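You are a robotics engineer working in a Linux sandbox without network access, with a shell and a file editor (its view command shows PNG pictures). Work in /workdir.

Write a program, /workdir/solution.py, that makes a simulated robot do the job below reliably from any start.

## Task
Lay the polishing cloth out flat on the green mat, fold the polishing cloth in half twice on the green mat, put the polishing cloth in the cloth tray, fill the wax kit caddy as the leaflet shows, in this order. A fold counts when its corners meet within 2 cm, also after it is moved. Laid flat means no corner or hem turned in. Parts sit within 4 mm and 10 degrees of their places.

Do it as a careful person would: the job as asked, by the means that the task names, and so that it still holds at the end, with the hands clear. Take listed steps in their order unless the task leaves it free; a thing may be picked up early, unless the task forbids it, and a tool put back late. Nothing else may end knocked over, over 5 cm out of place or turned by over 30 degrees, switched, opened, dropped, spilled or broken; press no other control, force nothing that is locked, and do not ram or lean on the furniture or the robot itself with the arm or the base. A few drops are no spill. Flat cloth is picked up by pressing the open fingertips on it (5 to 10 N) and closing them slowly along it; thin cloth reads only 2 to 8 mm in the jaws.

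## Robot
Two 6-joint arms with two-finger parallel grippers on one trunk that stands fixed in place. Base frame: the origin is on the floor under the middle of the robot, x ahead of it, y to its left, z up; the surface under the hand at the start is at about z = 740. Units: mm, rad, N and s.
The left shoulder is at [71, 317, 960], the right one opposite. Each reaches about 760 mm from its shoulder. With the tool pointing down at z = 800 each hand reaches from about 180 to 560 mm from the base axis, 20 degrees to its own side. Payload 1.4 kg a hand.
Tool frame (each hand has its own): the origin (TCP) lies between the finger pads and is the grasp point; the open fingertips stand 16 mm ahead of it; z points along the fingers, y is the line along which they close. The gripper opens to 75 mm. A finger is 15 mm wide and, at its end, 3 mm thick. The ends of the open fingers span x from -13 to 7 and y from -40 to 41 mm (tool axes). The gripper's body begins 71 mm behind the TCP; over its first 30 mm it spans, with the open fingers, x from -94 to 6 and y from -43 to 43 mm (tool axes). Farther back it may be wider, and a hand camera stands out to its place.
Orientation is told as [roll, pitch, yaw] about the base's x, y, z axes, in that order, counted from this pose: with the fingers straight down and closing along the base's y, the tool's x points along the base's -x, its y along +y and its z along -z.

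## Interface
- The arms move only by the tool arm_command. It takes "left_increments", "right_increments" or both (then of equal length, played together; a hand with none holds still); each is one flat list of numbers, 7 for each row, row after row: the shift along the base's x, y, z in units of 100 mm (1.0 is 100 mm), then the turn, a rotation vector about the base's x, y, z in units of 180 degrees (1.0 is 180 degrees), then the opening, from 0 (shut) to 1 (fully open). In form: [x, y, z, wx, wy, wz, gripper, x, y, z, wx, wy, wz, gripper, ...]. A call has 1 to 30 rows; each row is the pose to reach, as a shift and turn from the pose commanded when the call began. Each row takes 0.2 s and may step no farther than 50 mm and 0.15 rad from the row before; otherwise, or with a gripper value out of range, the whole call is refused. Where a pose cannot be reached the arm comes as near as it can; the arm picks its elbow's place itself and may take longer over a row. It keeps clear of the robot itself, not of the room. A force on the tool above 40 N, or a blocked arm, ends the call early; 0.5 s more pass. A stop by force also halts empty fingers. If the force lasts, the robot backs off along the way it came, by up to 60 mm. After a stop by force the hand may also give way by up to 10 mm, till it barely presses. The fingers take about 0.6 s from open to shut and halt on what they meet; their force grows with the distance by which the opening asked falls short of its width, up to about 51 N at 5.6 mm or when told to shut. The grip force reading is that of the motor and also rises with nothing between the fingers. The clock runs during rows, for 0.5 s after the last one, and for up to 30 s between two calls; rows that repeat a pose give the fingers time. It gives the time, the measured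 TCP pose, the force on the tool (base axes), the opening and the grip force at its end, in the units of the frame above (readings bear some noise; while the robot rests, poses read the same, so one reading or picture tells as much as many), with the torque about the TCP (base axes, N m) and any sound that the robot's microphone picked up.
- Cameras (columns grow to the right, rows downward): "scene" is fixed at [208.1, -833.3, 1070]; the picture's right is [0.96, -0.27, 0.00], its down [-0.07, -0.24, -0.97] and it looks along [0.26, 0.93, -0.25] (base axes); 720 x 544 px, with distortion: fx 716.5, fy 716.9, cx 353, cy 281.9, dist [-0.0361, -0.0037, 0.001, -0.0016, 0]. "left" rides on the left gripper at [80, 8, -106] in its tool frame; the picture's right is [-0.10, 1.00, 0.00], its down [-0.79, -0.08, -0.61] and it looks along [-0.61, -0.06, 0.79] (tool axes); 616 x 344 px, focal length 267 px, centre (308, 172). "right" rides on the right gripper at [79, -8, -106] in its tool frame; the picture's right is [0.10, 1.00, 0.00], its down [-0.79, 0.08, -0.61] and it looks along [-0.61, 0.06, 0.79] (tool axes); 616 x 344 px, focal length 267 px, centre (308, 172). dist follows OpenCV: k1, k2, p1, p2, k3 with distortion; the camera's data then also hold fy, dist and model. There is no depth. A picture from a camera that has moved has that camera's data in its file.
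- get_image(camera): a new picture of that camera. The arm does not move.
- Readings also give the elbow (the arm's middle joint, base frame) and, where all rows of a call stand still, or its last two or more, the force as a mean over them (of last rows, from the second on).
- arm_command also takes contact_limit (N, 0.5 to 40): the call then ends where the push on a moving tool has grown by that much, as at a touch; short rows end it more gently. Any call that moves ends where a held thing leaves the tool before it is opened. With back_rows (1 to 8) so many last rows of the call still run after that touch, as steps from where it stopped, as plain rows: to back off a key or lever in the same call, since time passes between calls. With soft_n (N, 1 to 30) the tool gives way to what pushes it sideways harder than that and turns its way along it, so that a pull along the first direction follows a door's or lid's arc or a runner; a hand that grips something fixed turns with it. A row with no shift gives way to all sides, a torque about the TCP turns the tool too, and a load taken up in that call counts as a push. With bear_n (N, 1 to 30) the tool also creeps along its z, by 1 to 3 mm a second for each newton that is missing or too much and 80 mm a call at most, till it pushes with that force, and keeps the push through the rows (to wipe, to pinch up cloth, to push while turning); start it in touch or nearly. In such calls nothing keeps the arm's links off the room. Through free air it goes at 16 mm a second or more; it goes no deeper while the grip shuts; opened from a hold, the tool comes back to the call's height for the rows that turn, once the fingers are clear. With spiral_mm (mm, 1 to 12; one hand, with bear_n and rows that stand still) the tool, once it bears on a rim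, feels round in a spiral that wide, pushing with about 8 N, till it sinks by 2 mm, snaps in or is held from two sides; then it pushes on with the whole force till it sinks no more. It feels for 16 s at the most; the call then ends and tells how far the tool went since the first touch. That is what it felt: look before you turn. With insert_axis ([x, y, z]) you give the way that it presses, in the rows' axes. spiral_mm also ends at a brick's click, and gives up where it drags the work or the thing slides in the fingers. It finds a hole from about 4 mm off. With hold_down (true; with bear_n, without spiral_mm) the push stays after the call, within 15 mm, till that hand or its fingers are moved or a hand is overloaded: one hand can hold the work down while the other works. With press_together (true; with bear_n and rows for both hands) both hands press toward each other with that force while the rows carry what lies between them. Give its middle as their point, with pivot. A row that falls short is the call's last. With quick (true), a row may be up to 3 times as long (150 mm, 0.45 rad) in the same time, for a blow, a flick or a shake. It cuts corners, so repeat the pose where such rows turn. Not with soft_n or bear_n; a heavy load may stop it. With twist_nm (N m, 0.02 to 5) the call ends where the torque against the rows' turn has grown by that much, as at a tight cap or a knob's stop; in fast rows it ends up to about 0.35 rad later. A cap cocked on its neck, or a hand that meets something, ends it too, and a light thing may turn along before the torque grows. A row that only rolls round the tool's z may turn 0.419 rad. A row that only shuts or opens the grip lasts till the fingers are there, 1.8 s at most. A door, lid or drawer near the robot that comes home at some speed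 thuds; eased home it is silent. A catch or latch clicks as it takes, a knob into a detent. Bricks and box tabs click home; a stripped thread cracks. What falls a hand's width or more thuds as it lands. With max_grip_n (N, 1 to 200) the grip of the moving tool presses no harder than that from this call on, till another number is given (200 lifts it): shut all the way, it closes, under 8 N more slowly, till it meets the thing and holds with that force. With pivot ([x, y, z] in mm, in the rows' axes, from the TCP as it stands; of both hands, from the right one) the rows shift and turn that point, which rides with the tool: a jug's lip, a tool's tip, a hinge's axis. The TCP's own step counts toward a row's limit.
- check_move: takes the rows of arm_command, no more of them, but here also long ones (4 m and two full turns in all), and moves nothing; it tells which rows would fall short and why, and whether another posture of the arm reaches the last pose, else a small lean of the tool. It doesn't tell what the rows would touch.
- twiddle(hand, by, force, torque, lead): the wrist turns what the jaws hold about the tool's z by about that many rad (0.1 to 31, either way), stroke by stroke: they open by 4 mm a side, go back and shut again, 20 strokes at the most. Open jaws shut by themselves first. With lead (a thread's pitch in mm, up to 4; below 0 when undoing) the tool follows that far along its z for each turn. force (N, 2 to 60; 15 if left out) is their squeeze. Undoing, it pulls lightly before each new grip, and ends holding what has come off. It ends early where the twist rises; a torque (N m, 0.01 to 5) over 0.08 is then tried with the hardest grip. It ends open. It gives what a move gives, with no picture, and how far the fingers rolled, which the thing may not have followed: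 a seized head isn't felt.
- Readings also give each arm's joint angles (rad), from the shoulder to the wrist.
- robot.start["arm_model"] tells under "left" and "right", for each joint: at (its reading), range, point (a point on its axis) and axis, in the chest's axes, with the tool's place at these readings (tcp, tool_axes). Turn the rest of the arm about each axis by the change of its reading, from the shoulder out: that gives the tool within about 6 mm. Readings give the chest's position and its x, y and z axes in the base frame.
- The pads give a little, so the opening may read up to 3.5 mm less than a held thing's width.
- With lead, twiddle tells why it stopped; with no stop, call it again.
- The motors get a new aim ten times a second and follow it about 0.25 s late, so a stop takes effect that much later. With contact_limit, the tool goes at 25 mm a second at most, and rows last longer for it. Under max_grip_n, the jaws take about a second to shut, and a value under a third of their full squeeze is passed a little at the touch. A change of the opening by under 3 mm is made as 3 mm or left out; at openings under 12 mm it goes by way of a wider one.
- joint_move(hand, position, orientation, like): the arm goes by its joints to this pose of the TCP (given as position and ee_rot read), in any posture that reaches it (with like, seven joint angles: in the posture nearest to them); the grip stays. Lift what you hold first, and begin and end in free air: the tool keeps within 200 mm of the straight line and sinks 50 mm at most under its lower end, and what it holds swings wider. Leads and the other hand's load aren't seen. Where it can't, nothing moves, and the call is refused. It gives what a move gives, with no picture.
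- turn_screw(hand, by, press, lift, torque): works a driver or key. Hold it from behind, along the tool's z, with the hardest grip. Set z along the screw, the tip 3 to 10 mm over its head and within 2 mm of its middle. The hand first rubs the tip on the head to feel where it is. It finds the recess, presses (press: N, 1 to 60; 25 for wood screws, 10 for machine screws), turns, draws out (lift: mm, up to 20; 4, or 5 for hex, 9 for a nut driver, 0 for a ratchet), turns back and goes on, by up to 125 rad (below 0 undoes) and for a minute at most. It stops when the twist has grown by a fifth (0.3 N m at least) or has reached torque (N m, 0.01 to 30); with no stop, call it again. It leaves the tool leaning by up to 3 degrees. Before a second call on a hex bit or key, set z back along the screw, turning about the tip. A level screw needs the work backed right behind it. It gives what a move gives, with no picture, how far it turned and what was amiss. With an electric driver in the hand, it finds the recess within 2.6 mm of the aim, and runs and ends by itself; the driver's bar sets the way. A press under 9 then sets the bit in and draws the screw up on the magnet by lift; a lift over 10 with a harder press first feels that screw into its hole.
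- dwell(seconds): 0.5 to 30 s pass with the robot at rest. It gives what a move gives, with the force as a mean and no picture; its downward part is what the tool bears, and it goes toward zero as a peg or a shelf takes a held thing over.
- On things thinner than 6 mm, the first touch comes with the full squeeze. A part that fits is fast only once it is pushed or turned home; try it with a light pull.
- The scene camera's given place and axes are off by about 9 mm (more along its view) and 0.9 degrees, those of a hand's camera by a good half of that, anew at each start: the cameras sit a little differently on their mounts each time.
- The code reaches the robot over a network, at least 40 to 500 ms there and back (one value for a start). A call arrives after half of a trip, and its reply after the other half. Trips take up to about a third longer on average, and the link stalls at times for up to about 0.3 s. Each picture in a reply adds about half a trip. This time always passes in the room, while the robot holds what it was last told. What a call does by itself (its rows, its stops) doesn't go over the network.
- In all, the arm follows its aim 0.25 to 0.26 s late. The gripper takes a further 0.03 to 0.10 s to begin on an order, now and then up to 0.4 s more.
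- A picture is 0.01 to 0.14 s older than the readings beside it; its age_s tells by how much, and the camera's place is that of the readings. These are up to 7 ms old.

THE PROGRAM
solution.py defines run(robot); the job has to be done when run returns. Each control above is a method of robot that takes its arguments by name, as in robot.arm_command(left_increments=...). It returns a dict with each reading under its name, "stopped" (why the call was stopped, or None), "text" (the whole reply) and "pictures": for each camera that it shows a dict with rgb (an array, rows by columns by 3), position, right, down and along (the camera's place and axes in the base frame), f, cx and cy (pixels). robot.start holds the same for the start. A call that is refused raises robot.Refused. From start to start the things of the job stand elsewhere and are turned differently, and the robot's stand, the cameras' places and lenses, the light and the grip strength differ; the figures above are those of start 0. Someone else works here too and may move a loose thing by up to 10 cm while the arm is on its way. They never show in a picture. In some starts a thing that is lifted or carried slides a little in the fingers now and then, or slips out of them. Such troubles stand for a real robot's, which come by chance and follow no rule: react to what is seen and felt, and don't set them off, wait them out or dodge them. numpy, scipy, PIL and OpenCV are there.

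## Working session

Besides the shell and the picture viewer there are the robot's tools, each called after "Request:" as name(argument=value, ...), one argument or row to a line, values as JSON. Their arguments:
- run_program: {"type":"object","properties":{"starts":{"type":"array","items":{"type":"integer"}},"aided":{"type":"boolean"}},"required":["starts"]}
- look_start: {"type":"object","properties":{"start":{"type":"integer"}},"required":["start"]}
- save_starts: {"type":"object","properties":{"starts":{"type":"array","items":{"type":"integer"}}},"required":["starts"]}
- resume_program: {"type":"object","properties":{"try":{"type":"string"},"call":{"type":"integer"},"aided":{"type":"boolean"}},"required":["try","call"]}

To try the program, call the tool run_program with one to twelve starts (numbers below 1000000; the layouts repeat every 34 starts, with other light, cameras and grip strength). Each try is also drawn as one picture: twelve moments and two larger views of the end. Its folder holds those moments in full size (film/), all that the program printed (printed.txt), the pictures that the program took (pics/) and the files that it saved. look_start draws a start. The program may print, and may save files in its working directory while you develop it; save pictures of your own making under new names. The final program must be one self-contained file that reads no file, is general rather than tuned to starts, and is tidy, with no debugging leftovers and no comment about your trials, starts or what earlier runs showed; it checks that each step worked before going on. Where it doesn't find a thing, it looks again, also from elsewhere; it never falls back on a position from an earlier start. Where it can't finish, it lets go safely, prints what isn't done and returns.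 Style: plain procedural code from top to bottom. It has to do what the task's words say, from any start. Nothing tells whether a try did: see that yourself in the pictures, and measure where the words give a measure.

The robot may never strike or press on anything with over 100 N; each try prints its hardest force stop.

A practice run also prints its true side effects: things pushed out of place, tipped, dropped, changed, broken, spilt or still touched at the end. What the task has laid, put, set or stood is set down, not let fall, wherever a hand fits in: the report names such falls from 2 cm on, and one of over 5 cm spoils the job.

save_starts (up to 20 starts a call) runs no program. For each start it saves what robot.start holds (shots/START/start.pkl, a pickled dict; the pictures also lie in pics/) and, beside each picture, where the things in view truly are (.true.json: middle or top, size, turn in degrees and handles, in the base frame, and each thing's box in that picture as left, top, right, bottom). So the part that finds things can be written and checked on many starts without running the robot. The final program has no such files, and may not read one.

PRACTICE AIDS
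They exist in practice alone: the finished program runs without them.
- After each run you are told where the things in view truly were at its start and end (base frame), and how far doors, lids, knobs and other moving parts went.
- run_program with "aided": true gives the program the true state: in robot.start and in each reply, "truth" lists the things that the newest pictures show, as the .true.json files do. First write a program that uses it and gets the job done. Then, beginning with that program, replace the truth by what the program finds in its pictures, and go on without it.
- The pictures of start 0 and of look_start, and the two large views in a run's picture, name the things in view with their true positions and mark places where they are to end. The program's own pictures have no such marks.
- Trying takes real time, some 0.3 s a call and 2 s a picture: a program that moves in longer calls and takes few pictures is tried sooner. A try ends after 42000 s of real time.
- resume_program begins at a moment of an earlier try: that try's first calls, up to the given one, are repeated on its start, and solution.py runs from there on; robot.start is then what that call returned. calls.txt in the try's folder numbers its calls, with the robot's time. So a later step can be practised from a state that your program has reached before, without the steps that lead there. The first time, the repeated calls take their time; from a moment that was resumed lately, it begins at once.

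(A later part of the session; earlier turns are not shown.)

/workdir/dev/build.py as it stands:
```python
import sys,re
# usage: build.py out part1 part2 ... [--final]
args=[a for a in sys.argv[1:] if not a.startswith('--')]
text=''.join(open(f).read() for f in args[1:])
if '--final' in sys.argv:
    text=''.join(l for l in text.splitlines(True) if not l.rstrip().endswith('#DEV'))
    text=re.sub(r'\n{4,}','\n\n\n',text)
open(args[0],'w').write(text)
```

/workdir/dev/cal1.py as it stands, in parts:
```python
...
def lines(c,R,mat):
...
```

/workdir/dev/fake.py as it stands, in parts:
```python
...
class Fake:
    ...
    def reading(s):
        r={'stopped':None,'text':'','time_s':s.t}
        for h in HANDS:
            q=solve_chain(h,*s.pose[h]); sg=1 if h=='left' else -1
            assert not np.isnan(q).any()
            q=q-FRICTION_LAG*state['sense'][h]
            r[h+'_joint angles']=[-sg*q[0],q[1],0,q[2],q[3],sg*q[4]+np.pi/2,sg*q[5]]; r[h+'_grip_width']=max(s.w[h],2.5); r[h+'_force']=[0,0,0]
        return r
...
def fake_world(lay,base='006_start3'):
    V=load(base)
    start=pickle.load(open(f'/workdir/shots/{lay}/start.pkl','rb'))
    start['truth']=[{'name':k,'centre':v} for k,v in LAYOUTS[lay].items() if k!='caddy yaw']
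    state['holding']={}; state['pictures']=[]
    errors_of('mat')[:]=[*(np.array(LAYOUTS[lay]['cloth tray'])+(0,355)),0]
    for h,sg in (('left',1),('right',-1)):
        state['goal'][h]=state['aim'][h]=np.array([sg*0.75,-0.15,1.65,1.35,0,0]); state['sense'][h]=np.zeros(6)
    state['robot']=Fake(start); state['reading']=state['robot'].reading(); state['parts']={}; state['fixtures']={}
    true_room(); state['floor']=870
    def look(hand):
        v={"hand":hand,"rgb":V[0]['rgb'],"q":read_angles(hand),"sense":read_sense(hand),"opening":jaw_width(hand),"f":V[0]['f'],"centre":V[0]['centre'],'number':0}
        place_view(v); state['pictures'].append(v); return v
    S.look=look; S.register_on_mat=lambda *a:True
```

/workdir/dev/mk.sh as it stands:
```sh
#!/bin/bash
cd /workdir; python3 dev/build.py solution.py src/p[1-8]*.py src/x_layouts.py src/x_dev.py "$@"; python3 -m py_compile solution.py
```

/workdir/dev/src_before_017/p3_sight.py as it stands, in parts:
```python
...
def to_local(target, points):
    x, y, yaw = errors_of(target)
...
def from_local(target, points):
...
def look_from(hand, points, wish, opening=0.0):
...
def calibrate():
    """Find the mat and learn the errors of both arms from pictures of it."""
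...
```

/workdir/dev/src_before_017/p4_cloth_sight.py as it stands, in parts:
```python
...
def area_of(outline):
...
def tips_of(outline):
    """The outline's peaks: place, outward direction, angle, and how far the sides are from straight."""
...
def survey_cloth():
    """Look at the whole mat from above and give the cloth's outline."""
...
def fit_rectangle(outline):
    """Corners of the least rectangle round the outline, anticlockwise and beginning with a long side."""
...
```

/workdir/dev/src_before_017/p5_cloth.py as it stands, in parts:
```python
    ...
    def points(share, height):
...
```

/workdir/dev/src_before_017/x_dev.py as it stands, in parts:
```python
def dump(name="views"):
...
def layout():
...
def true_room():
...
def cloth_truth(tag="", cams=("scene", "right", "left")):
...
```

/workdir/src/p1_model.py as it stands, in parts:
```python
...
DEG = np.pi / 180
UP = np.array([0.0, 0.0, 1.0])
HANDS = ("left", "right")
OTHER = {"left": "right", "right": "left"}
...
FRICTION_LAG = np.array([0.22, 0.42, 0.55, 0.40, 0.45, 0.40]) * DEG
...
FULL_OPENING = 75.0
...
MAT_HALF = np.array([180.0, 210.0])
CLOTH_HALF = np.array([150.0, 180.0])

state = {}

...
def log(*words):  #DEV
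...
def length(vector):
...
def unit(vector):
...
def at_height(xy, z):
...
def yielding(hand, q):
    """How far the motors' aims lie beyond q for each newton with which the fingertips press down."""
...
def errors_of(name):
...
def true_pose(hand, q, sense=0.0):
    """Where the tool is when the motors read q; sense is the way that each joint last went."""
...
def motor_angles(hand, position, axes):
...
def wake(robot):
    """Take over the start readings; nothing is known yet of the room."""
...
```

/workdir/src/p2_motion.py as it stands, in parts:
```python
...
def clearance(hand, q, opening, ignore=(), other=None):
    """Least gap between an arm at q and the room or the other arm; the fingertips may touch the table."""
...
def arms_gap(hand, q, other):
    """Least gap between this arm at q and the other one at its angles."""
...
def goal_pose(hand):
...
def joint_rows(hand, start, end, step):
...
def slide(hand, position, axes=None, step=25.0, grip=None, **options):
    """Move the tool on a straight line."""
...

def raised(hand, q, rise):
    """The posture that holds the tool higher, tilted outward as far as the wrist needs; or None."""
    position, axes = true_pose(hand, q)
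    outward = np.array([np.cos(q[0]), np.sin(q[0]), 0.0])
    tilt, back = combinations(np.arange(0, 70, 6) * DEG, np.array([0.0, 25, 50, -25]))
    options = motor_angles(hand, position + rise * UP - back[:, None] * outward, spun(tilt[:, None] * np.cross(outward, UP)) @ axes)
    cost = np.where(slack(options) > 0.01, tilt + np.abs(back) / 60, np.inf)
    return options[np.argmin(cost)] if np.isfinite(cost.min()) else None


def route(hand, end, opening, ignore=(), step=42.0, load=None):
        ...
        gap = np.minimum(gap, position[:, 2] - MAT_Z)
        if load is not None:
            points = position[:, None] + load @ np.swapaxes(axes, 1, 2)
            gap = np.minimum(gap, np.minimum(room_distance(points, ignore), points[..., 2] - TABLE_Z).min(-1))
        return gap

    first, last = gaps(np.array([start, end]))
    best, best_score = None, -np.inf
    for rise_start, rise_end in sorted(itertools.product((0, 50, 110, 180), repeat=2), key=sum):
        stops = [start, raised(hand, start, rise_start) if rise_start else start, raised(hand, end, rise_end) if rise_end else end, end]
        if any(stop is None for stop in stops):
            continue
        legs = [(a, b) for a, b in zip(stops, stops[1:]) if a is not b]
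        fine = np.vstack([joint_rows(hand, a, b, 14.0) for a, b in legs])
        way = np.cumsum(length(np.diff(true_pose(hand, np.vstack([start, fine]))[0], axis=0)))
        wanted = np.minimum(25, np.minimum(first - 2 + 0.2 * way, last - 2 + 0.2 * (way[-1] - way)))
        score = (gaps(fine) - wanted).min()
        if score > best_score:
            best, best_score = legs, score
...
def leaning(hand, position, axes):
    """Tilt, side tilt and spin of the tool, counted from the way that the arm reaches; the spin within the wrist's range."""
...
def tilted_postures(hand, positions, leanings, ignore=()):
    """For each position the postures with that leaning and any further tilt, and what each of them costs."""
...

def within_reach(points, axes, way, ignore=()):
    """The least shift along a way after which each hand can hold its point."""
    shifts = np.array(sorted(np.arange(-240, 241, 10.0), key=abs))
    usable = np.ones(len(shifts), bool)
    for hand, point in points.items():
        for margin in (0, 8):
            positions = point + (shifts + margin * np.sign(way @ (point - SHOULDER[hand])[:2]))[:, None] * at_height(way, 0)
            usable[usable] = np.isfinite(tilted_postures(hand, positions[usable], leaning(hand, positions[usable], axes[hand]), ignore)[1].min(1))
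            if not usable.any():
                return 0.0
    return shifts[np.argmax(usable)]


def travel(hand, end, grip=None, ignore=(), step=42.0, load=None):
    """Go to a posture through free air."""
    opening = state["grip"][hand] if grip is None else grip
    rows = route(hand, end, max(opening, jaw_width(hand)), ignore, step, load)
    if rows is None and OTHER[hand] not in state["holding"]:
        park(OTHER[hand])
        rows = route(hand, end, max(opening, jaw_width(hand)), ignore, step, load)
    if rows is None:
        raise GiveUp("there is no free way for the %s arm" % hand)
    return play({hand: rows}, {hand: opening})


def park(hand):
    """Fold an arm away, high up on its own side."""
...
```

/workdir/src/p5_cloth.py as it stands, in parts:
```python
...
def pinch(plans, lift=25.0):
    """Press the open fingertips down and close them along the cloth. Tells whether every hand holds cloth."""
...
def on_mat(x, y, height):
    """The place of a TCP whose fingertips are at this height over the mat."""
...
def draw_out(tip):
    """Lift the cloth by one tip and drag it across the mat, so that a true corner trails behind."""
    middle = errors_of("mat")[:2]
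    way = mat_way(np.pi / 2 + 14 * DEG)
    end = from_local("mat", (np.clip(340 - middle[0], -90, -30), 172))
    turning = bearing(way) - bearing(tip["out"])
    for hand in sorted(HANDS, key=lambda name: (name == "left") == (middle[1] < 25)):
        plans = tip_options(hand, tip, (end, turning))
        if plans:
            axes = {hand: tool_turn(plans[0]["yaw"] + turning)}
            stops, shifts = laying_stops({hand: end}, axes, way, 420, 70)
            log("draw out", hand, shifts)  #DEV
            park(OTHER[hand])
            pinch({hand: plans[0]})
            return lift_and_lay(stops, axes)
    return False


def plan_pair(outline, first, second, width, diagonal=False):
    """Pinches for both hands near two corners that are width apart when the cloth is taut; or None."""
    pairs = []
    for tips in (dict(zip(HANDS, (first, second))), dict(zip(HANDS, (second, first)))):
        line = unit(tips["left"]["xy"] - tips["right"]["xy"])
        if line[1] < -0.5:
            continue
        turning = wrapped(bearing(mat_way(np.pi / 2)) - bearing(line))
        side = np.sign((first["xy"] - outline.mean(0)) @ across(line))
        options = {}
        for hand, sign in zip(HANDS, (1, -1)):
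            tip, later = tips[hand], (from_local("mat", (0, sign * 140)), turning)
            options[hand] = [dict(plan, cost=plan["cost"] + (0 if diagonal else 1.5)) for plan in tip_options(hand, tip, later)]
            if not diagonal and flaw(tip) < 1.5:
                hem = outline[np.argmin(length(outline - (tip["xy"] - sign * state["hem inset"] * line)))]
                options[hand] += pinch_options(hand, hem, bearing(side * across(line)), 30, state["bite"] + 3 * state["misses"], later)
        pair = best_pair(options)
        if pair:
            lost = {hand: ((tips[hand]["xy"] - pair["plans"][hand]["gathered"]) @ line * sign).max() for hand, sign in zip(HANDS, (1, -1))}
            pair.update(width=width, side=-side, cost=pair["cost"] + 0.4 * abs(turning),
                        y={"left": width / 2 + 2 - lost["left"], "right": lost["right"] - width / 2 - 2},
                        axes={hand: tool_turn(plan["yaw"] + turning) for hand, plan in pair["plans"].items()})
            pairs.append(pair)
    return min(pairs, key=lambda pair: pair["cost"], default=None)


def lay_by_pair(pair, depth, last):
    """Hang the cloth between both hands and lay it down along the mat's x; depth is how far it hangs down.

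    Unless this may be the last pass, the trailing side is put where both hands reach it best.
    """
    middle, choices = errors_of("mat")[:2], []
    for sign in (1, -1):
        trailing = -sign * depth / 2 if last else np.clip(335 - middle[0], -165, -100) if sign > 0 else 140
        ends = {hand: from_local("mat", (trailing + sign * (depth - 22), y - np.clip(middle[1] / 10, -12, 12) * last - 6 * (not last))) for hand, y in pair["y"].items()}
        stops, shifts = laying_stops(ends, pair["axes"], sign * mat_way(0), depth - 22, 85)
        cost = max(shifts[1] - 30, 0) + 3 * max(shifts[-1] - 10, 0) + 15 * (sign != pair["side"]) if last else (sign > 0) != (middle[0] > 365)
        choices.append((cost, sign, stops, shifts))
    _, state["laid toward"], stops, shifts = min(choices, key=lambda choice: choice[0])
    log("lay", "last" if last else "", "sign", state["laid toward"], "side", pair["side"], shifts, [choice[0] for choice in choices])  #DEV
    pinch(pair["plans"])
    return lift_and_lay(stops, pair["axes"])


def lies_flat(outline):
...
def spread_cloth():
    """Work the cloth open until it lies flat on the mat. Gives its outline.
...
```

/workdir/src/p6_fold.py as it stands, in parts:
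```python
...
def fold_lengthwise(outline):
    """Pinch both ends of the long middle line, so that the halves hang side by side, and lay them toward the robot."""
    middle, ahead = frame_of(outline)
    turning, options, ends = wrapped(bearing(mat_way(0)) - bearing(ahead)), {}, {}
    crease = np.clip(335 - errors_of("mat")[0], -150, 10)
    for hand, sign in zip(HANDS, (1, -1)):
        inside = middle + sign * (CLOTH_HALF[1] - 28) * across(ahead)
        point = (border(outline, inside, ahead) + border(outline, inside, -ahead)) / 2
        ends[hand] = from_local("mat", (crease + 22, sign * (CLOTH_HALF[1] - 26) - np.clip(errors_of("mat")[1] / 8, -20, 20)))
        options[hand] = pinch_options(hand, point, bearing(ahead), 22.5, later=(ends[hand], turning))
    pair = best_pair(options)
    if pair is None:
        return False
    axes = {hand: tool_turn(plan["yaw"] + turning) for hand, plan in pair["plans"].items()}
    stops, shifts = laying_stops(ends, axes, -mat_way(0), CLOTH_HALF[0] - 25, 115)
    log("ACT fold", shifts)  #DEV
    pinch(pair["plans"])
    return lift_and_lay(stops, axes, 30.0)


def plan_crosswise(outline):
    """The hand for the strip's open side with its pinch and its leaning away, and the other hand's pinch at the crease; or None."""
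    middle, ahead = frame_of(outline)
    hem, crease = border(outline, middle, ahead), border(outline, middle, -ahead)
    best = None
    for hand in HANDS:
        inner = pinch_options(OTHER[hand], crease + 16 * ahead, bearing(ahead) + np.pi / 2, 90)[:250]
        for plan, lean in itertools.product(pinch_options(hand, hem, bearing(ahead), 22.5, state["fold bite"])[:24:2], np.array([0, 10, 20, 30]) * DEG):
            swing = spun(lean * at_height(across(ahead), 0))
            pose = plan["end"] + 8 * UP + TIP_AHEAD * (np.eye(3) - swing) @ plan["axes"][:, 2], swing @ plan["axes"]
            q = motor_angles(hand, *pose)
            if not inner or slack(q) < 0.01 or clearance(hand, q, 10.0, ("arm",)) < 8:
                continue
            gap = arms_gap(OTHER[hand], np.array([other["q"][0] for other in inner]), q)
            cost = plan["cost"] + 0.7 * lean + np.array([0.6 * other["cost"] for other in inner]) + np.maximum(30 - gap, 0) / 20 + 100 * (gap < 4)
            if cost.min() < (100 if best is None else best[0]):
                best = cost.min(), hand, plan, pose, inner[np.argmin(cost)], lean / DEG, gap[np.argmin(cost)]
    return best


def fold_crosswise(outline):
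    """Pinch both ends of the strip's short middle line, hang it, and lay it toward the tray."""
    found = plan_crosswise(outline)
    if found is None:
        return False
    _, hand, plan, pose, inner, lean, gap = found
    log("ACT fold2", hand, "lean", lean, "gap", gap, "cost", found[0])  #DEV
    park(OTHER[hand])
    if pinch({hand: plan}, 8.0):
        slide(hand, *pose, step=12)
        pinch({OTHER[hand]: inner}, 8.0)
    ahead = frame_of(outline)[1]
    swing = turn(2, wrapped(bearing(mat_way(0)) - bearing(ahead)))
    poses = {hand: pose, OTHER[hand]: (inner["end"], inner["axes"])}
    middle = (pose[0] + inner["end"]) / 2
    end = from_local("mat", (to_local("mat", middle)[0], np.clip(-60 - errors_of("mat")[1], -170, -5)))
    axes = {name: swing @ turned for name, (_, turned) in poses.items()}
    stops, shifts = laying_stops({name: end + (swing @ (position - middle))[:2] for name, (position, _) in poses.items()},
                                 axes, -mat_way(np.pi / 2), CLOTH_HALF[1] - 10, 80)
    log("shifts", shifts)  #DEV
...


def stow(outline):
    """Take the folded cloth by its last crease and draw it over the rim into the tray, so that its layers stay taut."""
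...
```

```bash
cd /workdir; sed -i 's/np.clip(-60 - errors_of("mat")\[1\], -170, -5)/np.clip(-60 - errors_of("mat")[1], -170, -55)/' src/p6_fold.py
python3 - <<'E'
s=open('/workdir/src/p1_model.py').read()
s=s.replace("CLOTH_HALF = np.array([150.0, 180.0])\n","CLOTH_HALF = np.array([150.0, 180.0])\nPINCH_PUSH, RIDGE_OPENING = 8.0, 50.0\n")
open('/workdir/src/p1_model.py','w').write(s)
s=open('/workdir/dev/fake.py').read()
s=s.replace("state['holding']={}; state['pictures']=[]","state['holding']={}; state['pictures']=[]; state['push']={h:0. for h in HANDS}; state['layout']=lay")
s=s.replace("q=q-FRICTION_LAG*state['sense'][h]","q=q-FRICTION_LAG*state['sense'][h]-state['push'][h]*yielding(h,state['goal'][h])")
open('/workdir/dev/fake.py','w').write(s)
E
cat > dev/e13.py <<'E'
def run(robot):
    wake(robot)
    try:
        calibrate()
        true_room()
        state["floor"] = 870
        k = [0, 1, 2, 3, 4, 5, 6, 7, 9, 12, 22, 27].index(layout())
        state.update({"rounds": 8, "inset": (34, 44)[k % 2], "hem inset": (36, 48)[k // 2 % 2], "bite": (22., 26., 24.)[k % 3], "fold bite": (26., 32.)[k // 4 % 2]})
        log("layout", layout(), "PARAMS", [state[key] for key in ("inset", "hem inset", "bite", "fold bite")])
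        try:
            outline = spread_cloth()
            log("FLAT")
        except GiveUp as e:
            log("GIVEUP", e)
            state["holding"].clear()
            outline = survey_cloth()
            lies_flat(outline)
            cloth_truth("survey", ("left", "right", "scene"))
        corners = fit_rectangle(outline)
        if area_of(outline) > 0.85 * 4 * CLOTH_HALF.prod() and abs(unit(corners[1] - corners[0])[1]) > 0.8:
            for step, share in ((fold_lengthwise, 0.62), (fold_crosswise, 0.35)):
                for _ in range(2):
                    log("DONE", step(outline))
                    outline = survey_cloth()
                    lies_flat(outline)
                    cloth_truth("survey", ("left", "right", "scene"))
                    if area_of(outline) < share * 4 * CLOTH_HALF.prod():
                        break
                else:
                    return
            log("DONE", stow(outline))
            spot = on_mat(0, -355, 0)
            look_from("right", spot + 130 * np.array([[1, 1, 0], [1, -1, 0], [-1, 1, 0], [-1, -1, 0]]), spot + (-30, 0, 300), FULL_OPENING)["tag"] = "tray"
            cloth_truth("end", ("right", "scene"))
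    except Exception as e:
        import traceback
        log("GIVEUP", traceback.format_exc())
    finally:
        dump()
E
dev/mk.sh dev/e13.py
cat > dev/t7.py <<'E'
from fake import *
def poly(c):
    c=np.array(list(c)+[c[0]],float)
    if cv2.contourArea(c.astype(np.float32),True)<0: c=c[::-1]
    return from_local('mat',np.vstack([np.linspace(a,b,int(length(b-a)/2),endpoint=False) for a,b in zip(c,c[1:])]))
def rect(x0,x1,y0,y1): return poly([[x0,y0],[x1,y0],[x1,y1],[x0,y1]])
for lay in [int(a) for a in sys.argv[1:]]:
    fake_world(lay); out=[]; state.update({"rounds": 1, "inset": 40, "hem inset": 44, "bite": 24., "fold bite": 28., "misses":0,"laid toward":1})
    S.cloth_truth=lambda *a:None; lines=[]; S.log=lambda *w: lines.append(w)
    m=errors_of('mat')[:2]
    def attempt(name,f):
        lines.clear(); S.cloth_outline=lambda v:None; survey_cloth(); t=time.time(); t0=state['robot'].t
        try: r=f()
        except GiveUp as e: r='FAIL %s'%e; state['holding'].clear()
        out.append('%s %s sim %.0f cpu %.1f %s'%(name,r,state['robot'].t-t0,time.time()-t,' '.join(str([np.round(x,1).tolist() if isinstance(x,(float,np.ndarray)) else x for x in w]) for w in lines if w[0] in('PINCHED','BEYOND','lay','draw out','ACT fold','ACT fold2','shifts')).replace('np.float64','').replace("'",'')[:330]))
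    def tip(o,xy): return min(tips_of(o),key=lambda t:length(to_local('mat',t['xy'])-xy))
    def pair(o,a,b,w,depth,last,diag=False):
        p=plan_pair(o,tip(o,a),tip(o,b),w,diag)
        return 'NO PLAN' if p is None else lay_by_pair(p,depth,last)
    e=np.clip(340-m[0],-90,-30)
    o=poly([[e-8,212],[e+170,-120],[e+110,-240],[e-10,-140]])
    attempt('draw',lambda:draw_out(tip(o,(e+110,-240))))
    attempt('diag',lambda:pair(o,(e-8,212),(e+110,-240),469,232,False,True))
    sg=1 if m[0]>365 else -1; tr=np.clip(335-m[0],-165,-100) if sg>0 else 140
    o=poly([[tr+sg*230,228],[tr,36],[tr+sg*35,-6],[tr,-48],[tr+sg*230,-240]])
    attempt('short L',lambda:pair(o,(tr+sg*230,228),(tr,36),300,360,False))
    attempt('short R',lambda:pair(o,(tr+sg*230,-240),(tr,-48),300,360,False))
    o=rect(*sorted((tr,tr+sg*340)),-150,150)
    attempt('rot L',lambda:pair(o,(-200,150),(200,150),360,300,False))
    attempt('rot R',lambda:pair(o,(-200,-150),(200,-150),360,300,False))
    o=rect(*sorted((tr,tr+sg*300)),-180,180)
    attempt('clean',lambda:pair(o,(tr,180),(tr,-180),360,300,True))
    o=rect(-150,150,-180,180)
    attempt('near',lambda:pair(o,(-150,180),(-150,-180),360,300,True))
    attempt('far',lambda:pair(o,(150,180),(150,-180),360,300,True))
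    attempt('fold1',lambda:fold_lengthwise(o))
    c=np.clip(335-m[0],-150,10); dy=-np.clip(m[1]/8,-20,20)
    attempt('fold2',lambda:fold_crosswise(rect(c,c+150,-180+dy,180+dy)))
    y=np.clip(-60-m[1],-170,-55)-10
    attempt('stow',lambda:stow(rect(c,c+150,y,y+180)))
    print(lay,m,*out,sep='\n   ')
E
cd dev; (python3 t7.py 1 2 > /tmp/a.txt 2>&1 & python3 t7.py 22 > /tmp/b.txt 2>&1; wait); cat /tmp/a.txt /tmp/b.txt
```

```text
1
   [ 490. -200.]
   draw True sim 32 cpu 2.1 [draw out, right, [0.0, 0.0, 0.0, 0.0, 0.0, 0.0, 0.0]] [PINCHED, [(right, 2.5, ridge, 101, 0)]]
   diag True sim 30 cpu 7.0 [lay, , sign, 1, side, 1.0, [0.0, 0.0, 0.0, 0.0, 0.0, 0.0, 0.0], [np.False_, np.True_]] [PINCHED, [(left, 2.5, ridge, 283, 0), (right, 2.5, ridge, 101, 0)]]
   short L True sim 29 cpu 5.5 [lay, , sign, 1, side, -1.0, [0.0, 0.0, 0.0, 0.0, 0.0, 40.0, 70.0], [np.False_, np.True_]] [PINCHED, [(left, 2.5, hem, 9, 21), (right, 2.5, hem, 39, 23)]]
   short R True sim 33 cpu 5.2 [lay, , sign, 1, side, -1.0, [0.0, 0.0, 0.0, 0.0, 20.0, 60.0, 90.0], [np.False_, np.True_]] [PINCHED, [(left, 2.5, ridge, -32, 36), (right, 2.5, hem, -249, 0)]]
   rot L True sim 28 cpu 6.4 [lay, , sign, 1, side, 1.0, [0.0, 0.0, 0.0, 0.0, 0.0, 0.0, 10.0], [np.False_, np.True_]] [PINCHED, [(left, 2.5, hem, 0, 23), (right, 2.5, hem, 0, 33)]]
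   rot R NO PLAN sim 0 cpu 0.4 
   clean True sim 28 cpu 6.8 [lay, last, sign, -1, side, -1.0, [10.0, 0.0, 0.0, 0.0, 0.0, 0.0, 0.0], [(15.0), np.int64(0)]] [PINCHED, [(left, 2.5, hem, 270, 0), (right, 2.5, hem, 270, 1)]]
   near True sim 28 cpu 6.7 [lay, last, sign, -1, side, -1.0, [10.0, 0.0, 0.0, 0.0, 0.0, 0.0, 0.0], [(15.0), np.int64(0)]] [PINCHED, [(left, 2.5, hem, 270, 0), (right, 2.5, hem, 270, 1)]]
   far NO PLAN sim 0 cpu 0.1 
   fold1 True sim 24 cpu 3.7 [ACT fold, [0.0, 0.0, 0.0, 0.0, 0.0, 0.0, 0.0]] [PINCHED, [(left, 2.5, ridge, -90, 15), (right, 2.5, ridge, -90, 0)]]
   fold2 FAIL there is no free way for the left arm sim 15 cpu 0.7 [ACT fold2, right, lean, 0.0, gap, 31.1, cost, 0.5] [PINCHED, [(right, 2.5, hem, 90, -1)]]
   stow True sim 20 cpu 0.2 [PINCHED, [(right, 2.5, hem, 0, 0)]]
2
   [340. 150.]
   draw True sim 30 cpu 2.4 [draw out, left, [0.0, 0.0, 0.0, 0.0, 0.0, 0.0, 0.0]] [PINCHED, [(left, 2.5, ridge, -78, 31)]]
   diag True sim 26 cpu 9.3 [lay, , sign, -1, side, 1.0, [0.0, 0.0, 0.0, 0.0, 0.0, 0.0, 0.0], [np.True_, np.False_]] [PINCHED, [(left, 2.5, ridge, 283, 0), (right, 2.5, ridge, 101, 0)]]
   short L True sim 30 cpu 6.6 [lay, , sign, -1, side, 1.0, [0.0, 0.0, 0.0, 0.0, 10.0, 60.0, 60.0], [np.True_, np.False_]] [PINCHED, [(left, 2.5, hem, -39, -1), (right, 2.5, ridge, 12, 32)]] [BEYOND, right, [[202.0, 40.0, 783.0], [202.0, 40.0, 801.0], [202.0, 40.0, 820.0]]] [BEYOND, right, [[202.0, 41.0, 791.0], [202.0, 41.0, 809.0]]] [BEYOND, right, [[203.0,
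   short R True sim 27 cpu 6.9 [lay, , sign, -1, side, 1.0, [0.0, 0.0, 0.0, 0.0, 0.0, 20.0, 30.0], [np.True_, np.False_]] [PINCHED, [(left, 2.5, hem, 39, -5), (right, 2.5, hem, 39, 4)]]
   rot L True sim 32 cpu 8.2 [lay, , sign, -1, side, -1.0, [0.0, 0.0, 0.0, 0.0, 0.0, 0.0, 0.0], [np.True_, np.False_]] [PINCHED, [(left, 2.5, hem, 0, 0), (right, 2.5, ridge, 322, 17)]]
   rot R True sim 30 cpu 8.4 [lay, , sign, -1, side, 1.0, [0.0, 0.0, 0.0, 0.0, 0.0, 0.0, 0.0], [np.True_, np.False_]] [PINCHED, [(left, 2.5, hem, -29, 3), (right, 2.5, hem, -22, 1)]]
   clean True sim 26 cpu 9.3 [lay, last, sign, -1, side, 1.0, [0.0, 0.0, 0.0, 0.0, 0.0, 0.0, 0.0], [(30.0), np.int64(15)]] [PINCHED, [(left, 2.5, hem, -90, -1), (right, 2.5, hem, 90, 6)]]
   near True sim 28 cpu 9.4 [lay, last, sign, -1, side, -1.0, [0.0, 0.0, 0.0, 0.0, 0.0, 0.0, 0.0], [(45.0), np.int64(0)]] [PINCHED, [(left, 2.5, hem, 277, 1), (right, 2.5, hem, 82, 0)]]
   far True sim 27 cpu 7.2 [lay, last, sign, -1, side, 1.0, [0.0, 0.0, 0.0, 0.0, 0.0, 0.0, 0.0], [(50.0), np.int64(15)]] [PINCHED, [(left, 2.5, hem, 90, -1), (right, 2.5, hem, 90, 8)]]
   fold1 True sim 24 cpu 3.6 [ACT fold, [0.0, 0.0, 0.0, 0.0, 0.0, 0.0, 0.0]] [PINCHED, [(left, 2.5, ridge, -90, 0), (right, 2.5, ridge, 90, 0)]]
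   fold2 FAIL there is no free way for the right arm sim 12 cpu 0.7 [ACT fold2, left, lean, 0.0, gap, 31.0, cost, 0.5] [PINCHED, [(left, 2.5, hem, -90, -1)]]
   stow True sim 23 cpu 0.2 [PINCHED, [(right, 2.5, hem, 0, 0)]]
22
   [440. 250.]
   draw True sim 29 cpu 2.3 [draw out, left, [0.0, 0.0, 0.0, 0.0, 0.0, 0.0, 0.0]] [PINCHED, [(left, 2.5, ridge, -78, 26)]]
   diag True sim 26 cpu 7.3 [lay, , sign, 1, side, 1.0, [0.0, 0.0, 0.0, 0.0, 0.0, 0.0, 0.0], [np.False_, np.True_]] [PINCHED, [(left, 2.5, ridge, 283, 0), (right, 2.5, ridge, 101, 6)]]
   short L NO PLAN sim 0 cpu 0.2 
   short R True sim 28 cpu 4.8 [lay, , sign, 1, side, -1.0, [0.0, 0.0, 0.0, 0.0, 70.0, 120.0, 150.0], [np.False_, np.True_]] [PINCHED, [(left, 2.5, hem, -39, 0), (right, 2.5, ridge, 77, 28)]]
   rot L NO PLAN sim 0 cpu 0.3 
   rot R True sim 28 cpu 6.4 [lay, , sign, 1, side, 1.0, [0.0, 0.0, 0.0, 0.0, 0.0, 10.0, 40.0], [np.False_, np.True_]] [PINCHED, [(left, 2.5, hem, 0, 30), (right, 2.5, hem, 0, 24)]]
   clean True sim 30 cpu 6.8 [lay, last, sign, -1, side, -1.0, [0.0, 0.0, 0.0, 0.0, 0.0, 0.0, 0.0], [np.int64(15), np.int64(0)]] [PINCHED, [(left, 2.5, hem, 90, 1), (right, 2.5, hem, 90, 7)]]
   near True sim 31 cpu 6.9 [lay, last, sign, -1, side, -1.0, [0.0, 0.0, 0.0, 0.0, 0.0, 0.0, 0.0], [np.int64(15), np.int64(0)]] [PINCHED, [(left, 2.5, hem, 90, 1), (right, 2.5, hem, 90, 0)]]
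   far True sim 31 cpu 6.3 [lay, last, sign, 1, side, 1.0, [0.0, 0.0, 0.0, 0.0, 0.0, 0.0, 10.0], [(0.0), np.int64(15)]] [PINCHED, [(left, 2.5, hem, 82, 7), (right, 2.5, ridge, 14, 37)]]
   fold1 True sim 28 cpu 3.7 [ACT fold, [0.0, 0.0, 0.0, 0.0, 0.0, 0.0, 0.0]] [PINCHED, [(left, 2.5, ridge, 90, 0), (right, 2.5, ridge, 90, 14)]]
   fold2 FAIL there is no free way for the right arm sim 11 cpu 0.7 [ACT fold2, left, lean, 0.0, gap, 30.9, cost, 0.7] [PINCHED, [(left, 2.5, hem, -90, -1)]]
   stow True sim 24 cpu 0.2 [PINCHED, [(right, 2.5, hem, 0, 9)]]
```

```bash
cd /workdir; python3 - <<'E'
p='src/p2_motion.py'; s=open(p).read()
a=s.index("def within_reach"); b=s.index("def travel")
s=s[:a]+'''def within_reach(points, axes, way, ignore=()):
    """The least shift along a way after which each hand can hold its point, with a little to spare."""
    for shift in sorted(np.arange(-240, 241, 10.0), key=abs):
        for hand, point in points.items():
            positions = point + np.outer([shift - 6, shift + 6], at_height(way, 0))
            if not np.isfinite(tilted_postures(hand, positions, leaning(hand, positions, axes[hand]), ignore)[1].min(1)).all():
                break
        else:
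            return shift
    return 0.0


'''+s[b:]
s=s.replace('''def raised(hand, q, rise):
    """The posture that holds the tool higher, tilted outward as far as the wrist needs; or None."""''','''def raised(hand, q, rise, retreat):
    """The posture that holds the tool higher and nearer, tilted outward as far as the wrist needs; or None."""''')
s=s.replace("position + rise * UP - back[:, None] * outward","position + rise * UP - (back[:, None] + retreat) * outward")
s=s.replace('''    for rise_start, rise_end in sorted(itertools.product((0, 50, 110, 180), repeat=2), key=sum):
        stops = [start, raised(hand, start, rise_start) if rise_start else start, raised(hand, end, rise_end) if rise_end else end, end]
''','''    for away, toward in sorted(itertools.product(((0, 0), (50, 0), (110, 0), (40, 100), (180, 0)), repeat=2), key=np.sum):
        stops = [start, raised(hand, start, *away) if any(away) else start, raised(hand, end, *toward) if any(toward) else end, end]
''')
open(p,'w').write(s)
s=open('src/p6_fold.py').read()
s=s.replace('"cost", found[0])','"cost", found[0], "inner", int(inner["yaw"] / DEG), leaning(OTHER[hand], inner["end"], inner["axes"]) / DEG)')
open('src/p6_fold.py','w').write(s)
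E
dev/mk.sh dev/e13.py; cd dev; sed -i 's/^    def attempt(name,f):/    def attempt(name,f):\n        if os.environ.get("ONLY") and name not in os.environ["ONLY"].split(","): return/' t7.py; (ONLY=clean,fold2 python3 t7.py 1 2 6 8 > /tmp/a.txt 2>&1 & ONLY=clean,fold2 python3 t7.py 22 3 27 12 > /tmp/b.txt 2>&1; wait); cat /tmp/a.txt /tmp/b.txt
```

```text
1
   [ 490. -200.]
   clean True sim 28 cpu 1.1 [lay, last, sign, -1, side, -1.0, [0.0, 0.0, 0.0, 0.0, 0.0, 0.0, 0.0], [np.int64(15), np.int64(0)]] [PINCHED, [(left, 2.5, hem, 270, 0), (right, 2.5, hem, 270, 1)]]
   fold2 True sim 38 cpu 0.8 [ACT fold2, right, lean, 0.0, gap, 31.1, cost, 0.5, inner, 0, [20.6, 30.2, 53.1]] [PINCHED, [(right, 2.5, hem, 90, -1)]] [PINCHED, [(left, 2.5, ridge, 0, 20)]] [shifts, [0.0, 0.0, 0.0, 0.0, 0.0, 0.0, 0.0]]
2
   [340. 150.]
   clean True sim 26 cpu 1.1 [lay, last, sign, -1, side, 1.0, [0.0, 0.0, 0.0, 0.0, 0.0, 0.0, 0.0], [(40.0), np.int64(15)]] [PINCHED, [(left, 2.5, hem, -90, -1), (right, 2.5, hem, 90, 6)]]
   fold2 True sim 35 cpu 1.1 [ACT fold2, left, lean, 0.0, gap, 31.0, cost, 0.5, inner, 0, [21.9, -29.3, -50.7]] [PINCHED, [(left, 2.5, hem, -90, -1)]] [PINCHED, [(right, 2.5, ridge, 0, 21)]] [shifts, [0.0, 0.0, 0.0, 0.0, 0.0, 0.0, 0.0]]
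6
   [340.   0.]
   clean True sim 29 cpu 1.2 [lay, last, sign, 1, side, 1.0, [0.0, 0.0, 0.0, 0.0, 0.0, 0.0, 0.0], [np.int64(0), np.int64(15)]] [PINCHED, [(left, 2.5, hem, -90, -1), (right, 2.5, hem, 90, -1)]]
   fold2 FAIL there is no free way for the left arm sim 13 cpu 0.9 [ACT fold2, right, lean, 0.0, gap, 32.1, cost, 0.6, inner, 0, [26.6, 25.2, 40.3]] [PINCHED, [(right, 2.5, hem, 90, 6)]]
8
   [ 490. -100.]
   clean True sim 28 cpu 1.2 [lay, last, sign, -1, side, -1.0, [0.0, 0.0, 0.0, 0.0, 0.0, 0.0, 0.0], [np.int64(15), np.int64(0)]] [PINCHED, [(left, 2.5, hem, 270, 1), (right, 2.5, hem, 90, 1)]]
   fold2 True sim 37 cpu 1.3 [ACT fold2, right, lean, 0.0, gap, 31.1, cost, 0.5, inner, 0, [23.6, 28.0, 47.1]] [PINCHED, [(right, 2.5, hem, 90, -1)]] [PINCHED, [(left, 2.5, ridge, 0, 23)]] [shifts, [0.0, 0.0, 0.0, 0.0, 0.0, 0.0, 0.0]]
22
   [440. 250.]
   clean True sim 30 cpu 1.0 [lay, last, sign, -1, side, -1.0, [0.0, 0.0, 0.0, 0.0, 0.0, 0.0, 0.0], [np.int64(15), np.int64(0)]] [PINCHED, [(left, 2.5, hem, 90, 1), (right, 2.5, hem, 90, 7)]]
   fold2 True sim 38 cpu 0.8 [ACT fold2, left, lean, 0.0, gap, 30.9, cost, 0.7, inner, 187, [17.4, -22.3, 106.0]] [PINCHED, [(left, 2.5, hem, -90, -1)]] [PINCHED, [(right, 2.5, ridge, 187, 17)]] [shifts, [0.0, 0.0, 0.0, 0.0, 0.0, 0.0, 0.0]]
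3
   [440. 150.]
   clean True sim 30 cpu 1.2 [lay, last, sign, -1, side, -1.0, [0.0, 0.0, 0.0, 0.0, 0.0, 0.0, 0.0], [np.int64(15), np.int64(0)]] [PINCHED, [(left, 2.5, hem, 90, 1), (right, 2.5, hem, 90, 1)]]
   fold2 True sim 35 cpu 1.1 [ACT fold2, left, lean, 0.0, gap, 31.0, cost, 0.5, inner, 0, [21.9, -29.3, -50.7]] [PINCHED, [(left, 2.5, hem, -90, -1)]] [PINCHED, [(right, 2.5, ridge, 0, 21)]] [shifts, [0.0, 0.0, 0.0, 0.0, 0.0, 0.0, 0.0]]
27
   [490.   0.]
   clean True sim 31 cpu 1.2 [lay, last, sign, -1, side, -1.0, [0.0, 0.0, 0.0, 0.0, 0.0, 0.0, 0.0], [np.int64(15), np.int64(0)]] [PINCHED, [(left, 2.5, hem, 270, 1), (right, 2.5, hem, 90, 1)]]
   fold2 FAIL there is no free way for the left arm sim 14 cpu 1.0 [ACT fold2, right, lean, 0.0, gap, 32.1, cost, 0.6, inner, 0, [26.8, 25.0, 39.8]] [PINCHED, [(right, 2.5, hem, 90, 6)]]
12
   [ 440. -150.]
   clean True sim 31 cpu 1.2 [lay, last, sign, -1, side, -1.0, [0.0, 0.0, 0.0, 0.0, 0.0, 0.0, 0.0], [np.int64(15), np.int64(0)]] [PINCHED, [(left, 2.5, hem, 270, 1), (right, 2.5, hem, 90, 1)]]
   fold2 True sim 38 cpu 1.2 [ACT fold2, right, lean, 0.0, gap, 31.1, cost, 0.5, inner, 0, [21.9, 29.3, 50.7]] [PINCHED, [(right, 2.5, hem, 90, -1)]] [PINCHED, [(left, 2.5, ridge, 0, 21)]] [shifts, [0.0, 0.0, 0.0, 0.0, 0.0, 0.0, 0.0]]
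```

```bash
cd /workdir/dev; cat > t8.py <<'E'
exec(open('t7.py').read().split("for lay in")[0])
fake_world(6); state.update({"fold bite": 28.,"misses":0}); S.cloth_truth=lambda *a:None; S.log=lambda *w:None
S.cloth_outline=lambda v:None; survey_cloth()
c=-5
f=plan_crosswise(rect(c,c+150,-180,180)); _,hand,plan,pose,inner,lean,gap=f
park(OTHER[hand]); pinch({hand:plan},8.); slide(hand,*pose)
o=OTHER[hand]; end=motor_angles(o,inner['start']+45*UP,inner['axes'])
print(goal_pose(o)[0],true_pose(o,end)[0],clearance(o,end,50.),clearance(o,end,50.,('arm',)),arms_gap(o,end,state['goal'][hand]))
for via in ((50,0),(40,100),(110,0)):
    v=raised(o,end,*via); rows=np.vstack([joint_rows(o,state['goal'][o],v,42),joint_rows(o,v,end,42)])
    print(via,clearance(o,rows,75.,('arm',)).round(),arms_gap(o,rows,state['goal'][hand]).round(),true_pose(o,rows)[0][::3].round().tolist(),sep='\n ')
E
python3 t8.py
```

```text
[ 230.   455.6 1055.2] [346.    0.1 806.6] 32.417037982667935 58.244359477762515 32.417037982667935
(50, 0)
 [167. 156. 141. 130. 121. 110. 106. 113. 128. 148. 134. 117.  99.  80.  58.  59.  58.]
 [391. 364. 330. 293. 255. 216. 177. 138. 101.  66.  32.   1. -12.   1.  13.  22.  32.]
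 [[265.0, 445.0, 1041.0], [352.0, 379.0, 999.0], [403.0, 282.0, 959.0], [413.0, 172.0, 919.0], [384.0, 64.0, 881.0], [347.0, -1.0, 832.0]]
(40, 100)
 [159. 147. 128. 111.  98.  82.  71.  77.  89.  67.  44.  21.  -3.  18.  39.  58.]
 [391. 360. 323. 285. 247. 210. 175. 141. 109.  84.  73.  77.  96.  71.  50.  32.]
 [[260.0, 441.0, 1037.0], [330.0, 368.0, 984.0], [359.0, 270.0, 934.0], [343.0, 167.0, 888.0], [285.0, 79.0, 847.0], [346.0, 0.0, 807.0]]
(110, 0)
 [168. 162. 150. 143. 136. 129. 131. 141. 158. 152. 137. 117.  95.  71.  61.  61.  58.]
 [391. 360. 323. 285. 246. 206. 166. 127.  89.  53.  21.   4. -16. -15.  -0.  13.  32.]
 [[266.0, 441.0, 1044.0], [352.0, 366.0, 1013.0], [399.0, 261.0, 983.0], [402.0, 145.0, 954.0], [366.0, 34.0, 926.0], [349.0, -3.0, 843.0]]
```

```bash
cd /workdir; sed -i 's/(110, 0), (40, 100), (180, 0))/(110, 0), (30, 65), (180, 0))/' src/p2_motion.py
sed -i 's|np.maximum(30 - gap, 0) / 20 + 100 \* (gap < 4)|np.maximum(48 - gap, 0) / 30 + 100 * (gap < 10)|' src/p6_fold.py
dev/mk.sh dev/e13.py; cd dev; (ONLY=fold2 python3 t7.py 1 2 6 8 4 5 > /tmp/a.txt 2>&1 & ONLY=fold2 python3 t7.py 22 3 27 12 0 9 10 > /tmp/b.txt 2>&1; wait); cat /tmp/a.txt /tmp/b.txt | grep fold2 | cut -c1-230
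```

```text
   fold2 True sim 37 cpu 0.9 [ACT fold2, right, lean, 10.0, gap, 48.8, cost, 0.8, inner, -7, [27.7, 30.1, 43.7]] [PINCHED, [(right, 2.5, hem, 90, 0)]] [PINCHED, [(left, 2.5, ridge, -7, 27)]] [shifts, [0.0, 0.0, 0.0, 0.0, 0.0, 0.0,
   fold2 True sim 37 cpu 1.0 [ACT fold2, left, lean, 10.0, gap, 52.2, cost, 0.7, inner, 180, [19.1, -26.2, 106.0]] [PINCHED, [(left, 2.5, hem, -90, -1)]] [PINCHED, [(right, 2.5, ridge, 180, 19)]] [shifts, [0.0, 0.0, 0.0, 0.0, 0.0,
   fold2 True sim 35 cpu 1.1 [ACT fold2, right, lean, 10.0, gap, 49.1, cost, 0.8, inner, 0, [26.6, 25.2, 40.3]] [PINCHED, [(right, 2.5, hem, 90, 11)]] [PINCHED, [(left, 2.5, ridge, 0, 26)]] [shifts, [0.0, 0.0, 0.0, 0.0, 0.0, 0.0, 
   fold2 True sim 33 cpu 1.1 [ACT fold2, right, lean, 10.0, gap, 51.4, cost, 0.7, inner, 0, [26.7, 31.0, 45.7]] [PINCHED, [(right, 2.5, hem, 90, 2)]] [PINCHED, [(left, 2.5, ridge, 0, 26)]] [shifts, [0.0, 0.0, 0.0, 0.0, 0.0, 0.0, 0
   fold2 True sim 37 cpu 1.4 [ACT fold2, right, lean, 10.0, gap, 54.8, cost, 0.7, inner, 0, [26.4, 31.2, 46.2]] [PINCHED, [(right, 2.5, hem, 90, 2)]] [PINCHED, [(left, 2.5, ridge, 0, 26)]] [shifts, [0.0, 0.0, 0.0, 0.0, 0.0, 0.0, 0
   fold2 True sim 39 cpu 1.4 [ACT fold2, left, lean, 10.0, gap, 54.5, cost, 0.7, inner, 180, [20.4, -25.2, 106.0]] [PINCHED, [(left, 2.5, hem, -90, -1)]] [PINCHED, [(right, 2.5, ridge, 180, 20)]] [shifts, [0.0, 0.0, 0.0, 0.0, 0.0,
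   fold2 True sim 36 cpu 0.8 [ACT fold2, left, lean, 0.0, gap, 48.6, cost, 0.9, inner, 14, [29.9, -27.9, -39.1]] [PINCHED, [(left, 2.5, hem, 82, -1)]] [PINCHED, [(right, 2.5, ridge, 14, 29)]] [shifts, [0.0, 0.0, 0.0, 0.0, 0.0, 0.0
   fold2 True sim 38 cpu 1.0 [ACT fold2, left, lean, 10.0, gap, 52.2, cost, 0.7, inner, 180, [19.1, -26.2, 106.0]] [PINCHED, [(left, 2.5, hem, -90, -1)]] [PINCHED, [(right, 2.5, ridge, 180, 19)]] [shifts, [0.0, 0.0, 0.0, 0.0, 0.0,
   fold2 True sim 36 cpu 1.0 [ACT fold2, right, lean, 10.0, gap, 49.1, cost, 0.8, inner, 0, [26.8, 25.0, 39.8]] [PINCHED, [(right, 2.5, hem, 90, 11)]] [PINCHED, [(left, 2.5, ridge, 0, 26)]] [shifts, [0.0, 0.0, 0.0, 0.0, 0.0, 0.0, 
   fold2 True sim 38 cpu 1.3 [ACT fold2, right, lean, 10.0, gap, 48.7, cost, 0.7, inner, -7, [28.8, 29.0, 41.4]] [PINCHED, [(right, 2.5, hem, 90, -1)]] [PINCHED, [(left, 2.5, ridge, -7, 28)]] [shifts, [0.0, 0.0, 0.0, 0.0, 0.0, 0.0
   fold2 True sim 38 cpu 1.3 [ACT fold2, left, lean, 10.0, gap, 54.5, cost, 0.7, inner, 180, [20.4, -25.2, 106.0]] [PINCHED, [(left, 2.5, hem, -90, -1)]] [PINCHED, [(right, 2.5, ridge, 180, 20)]] [shifts, [0.0, 0.0, 0.0, 0.0, 0.0,
   fold2 True sim 36 cpu 1.1 [ACT fold2, right, lean, 10.0, gap, 49.1, cost, 0.8, inner, 0, [26.6, 25.2, 40.3]] [PINCHED, [(right, 2.5, hem, 90, 11)]] [PINCHED, [(left, 2.5, ridge, 0, 26)]] [shifts, [0.0, 0.0, 0.0, 0.0, 0.0, 0.0, 
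   fold2 True sim 40 cpu 1.3 [ACT fold2, left, lean, 0.0, gap, 48.9, cost, 0.8, inner, 180, [24.9, -26.9, 106.0]] [PINCHED, [(left, 2.5, hem, -90, -1)]] [PINCHED, [(right, 2.5, ridge, 180, 24)]] [shifts, [0.0, 0.0, 0.0, 0.0, 0.0, 
```

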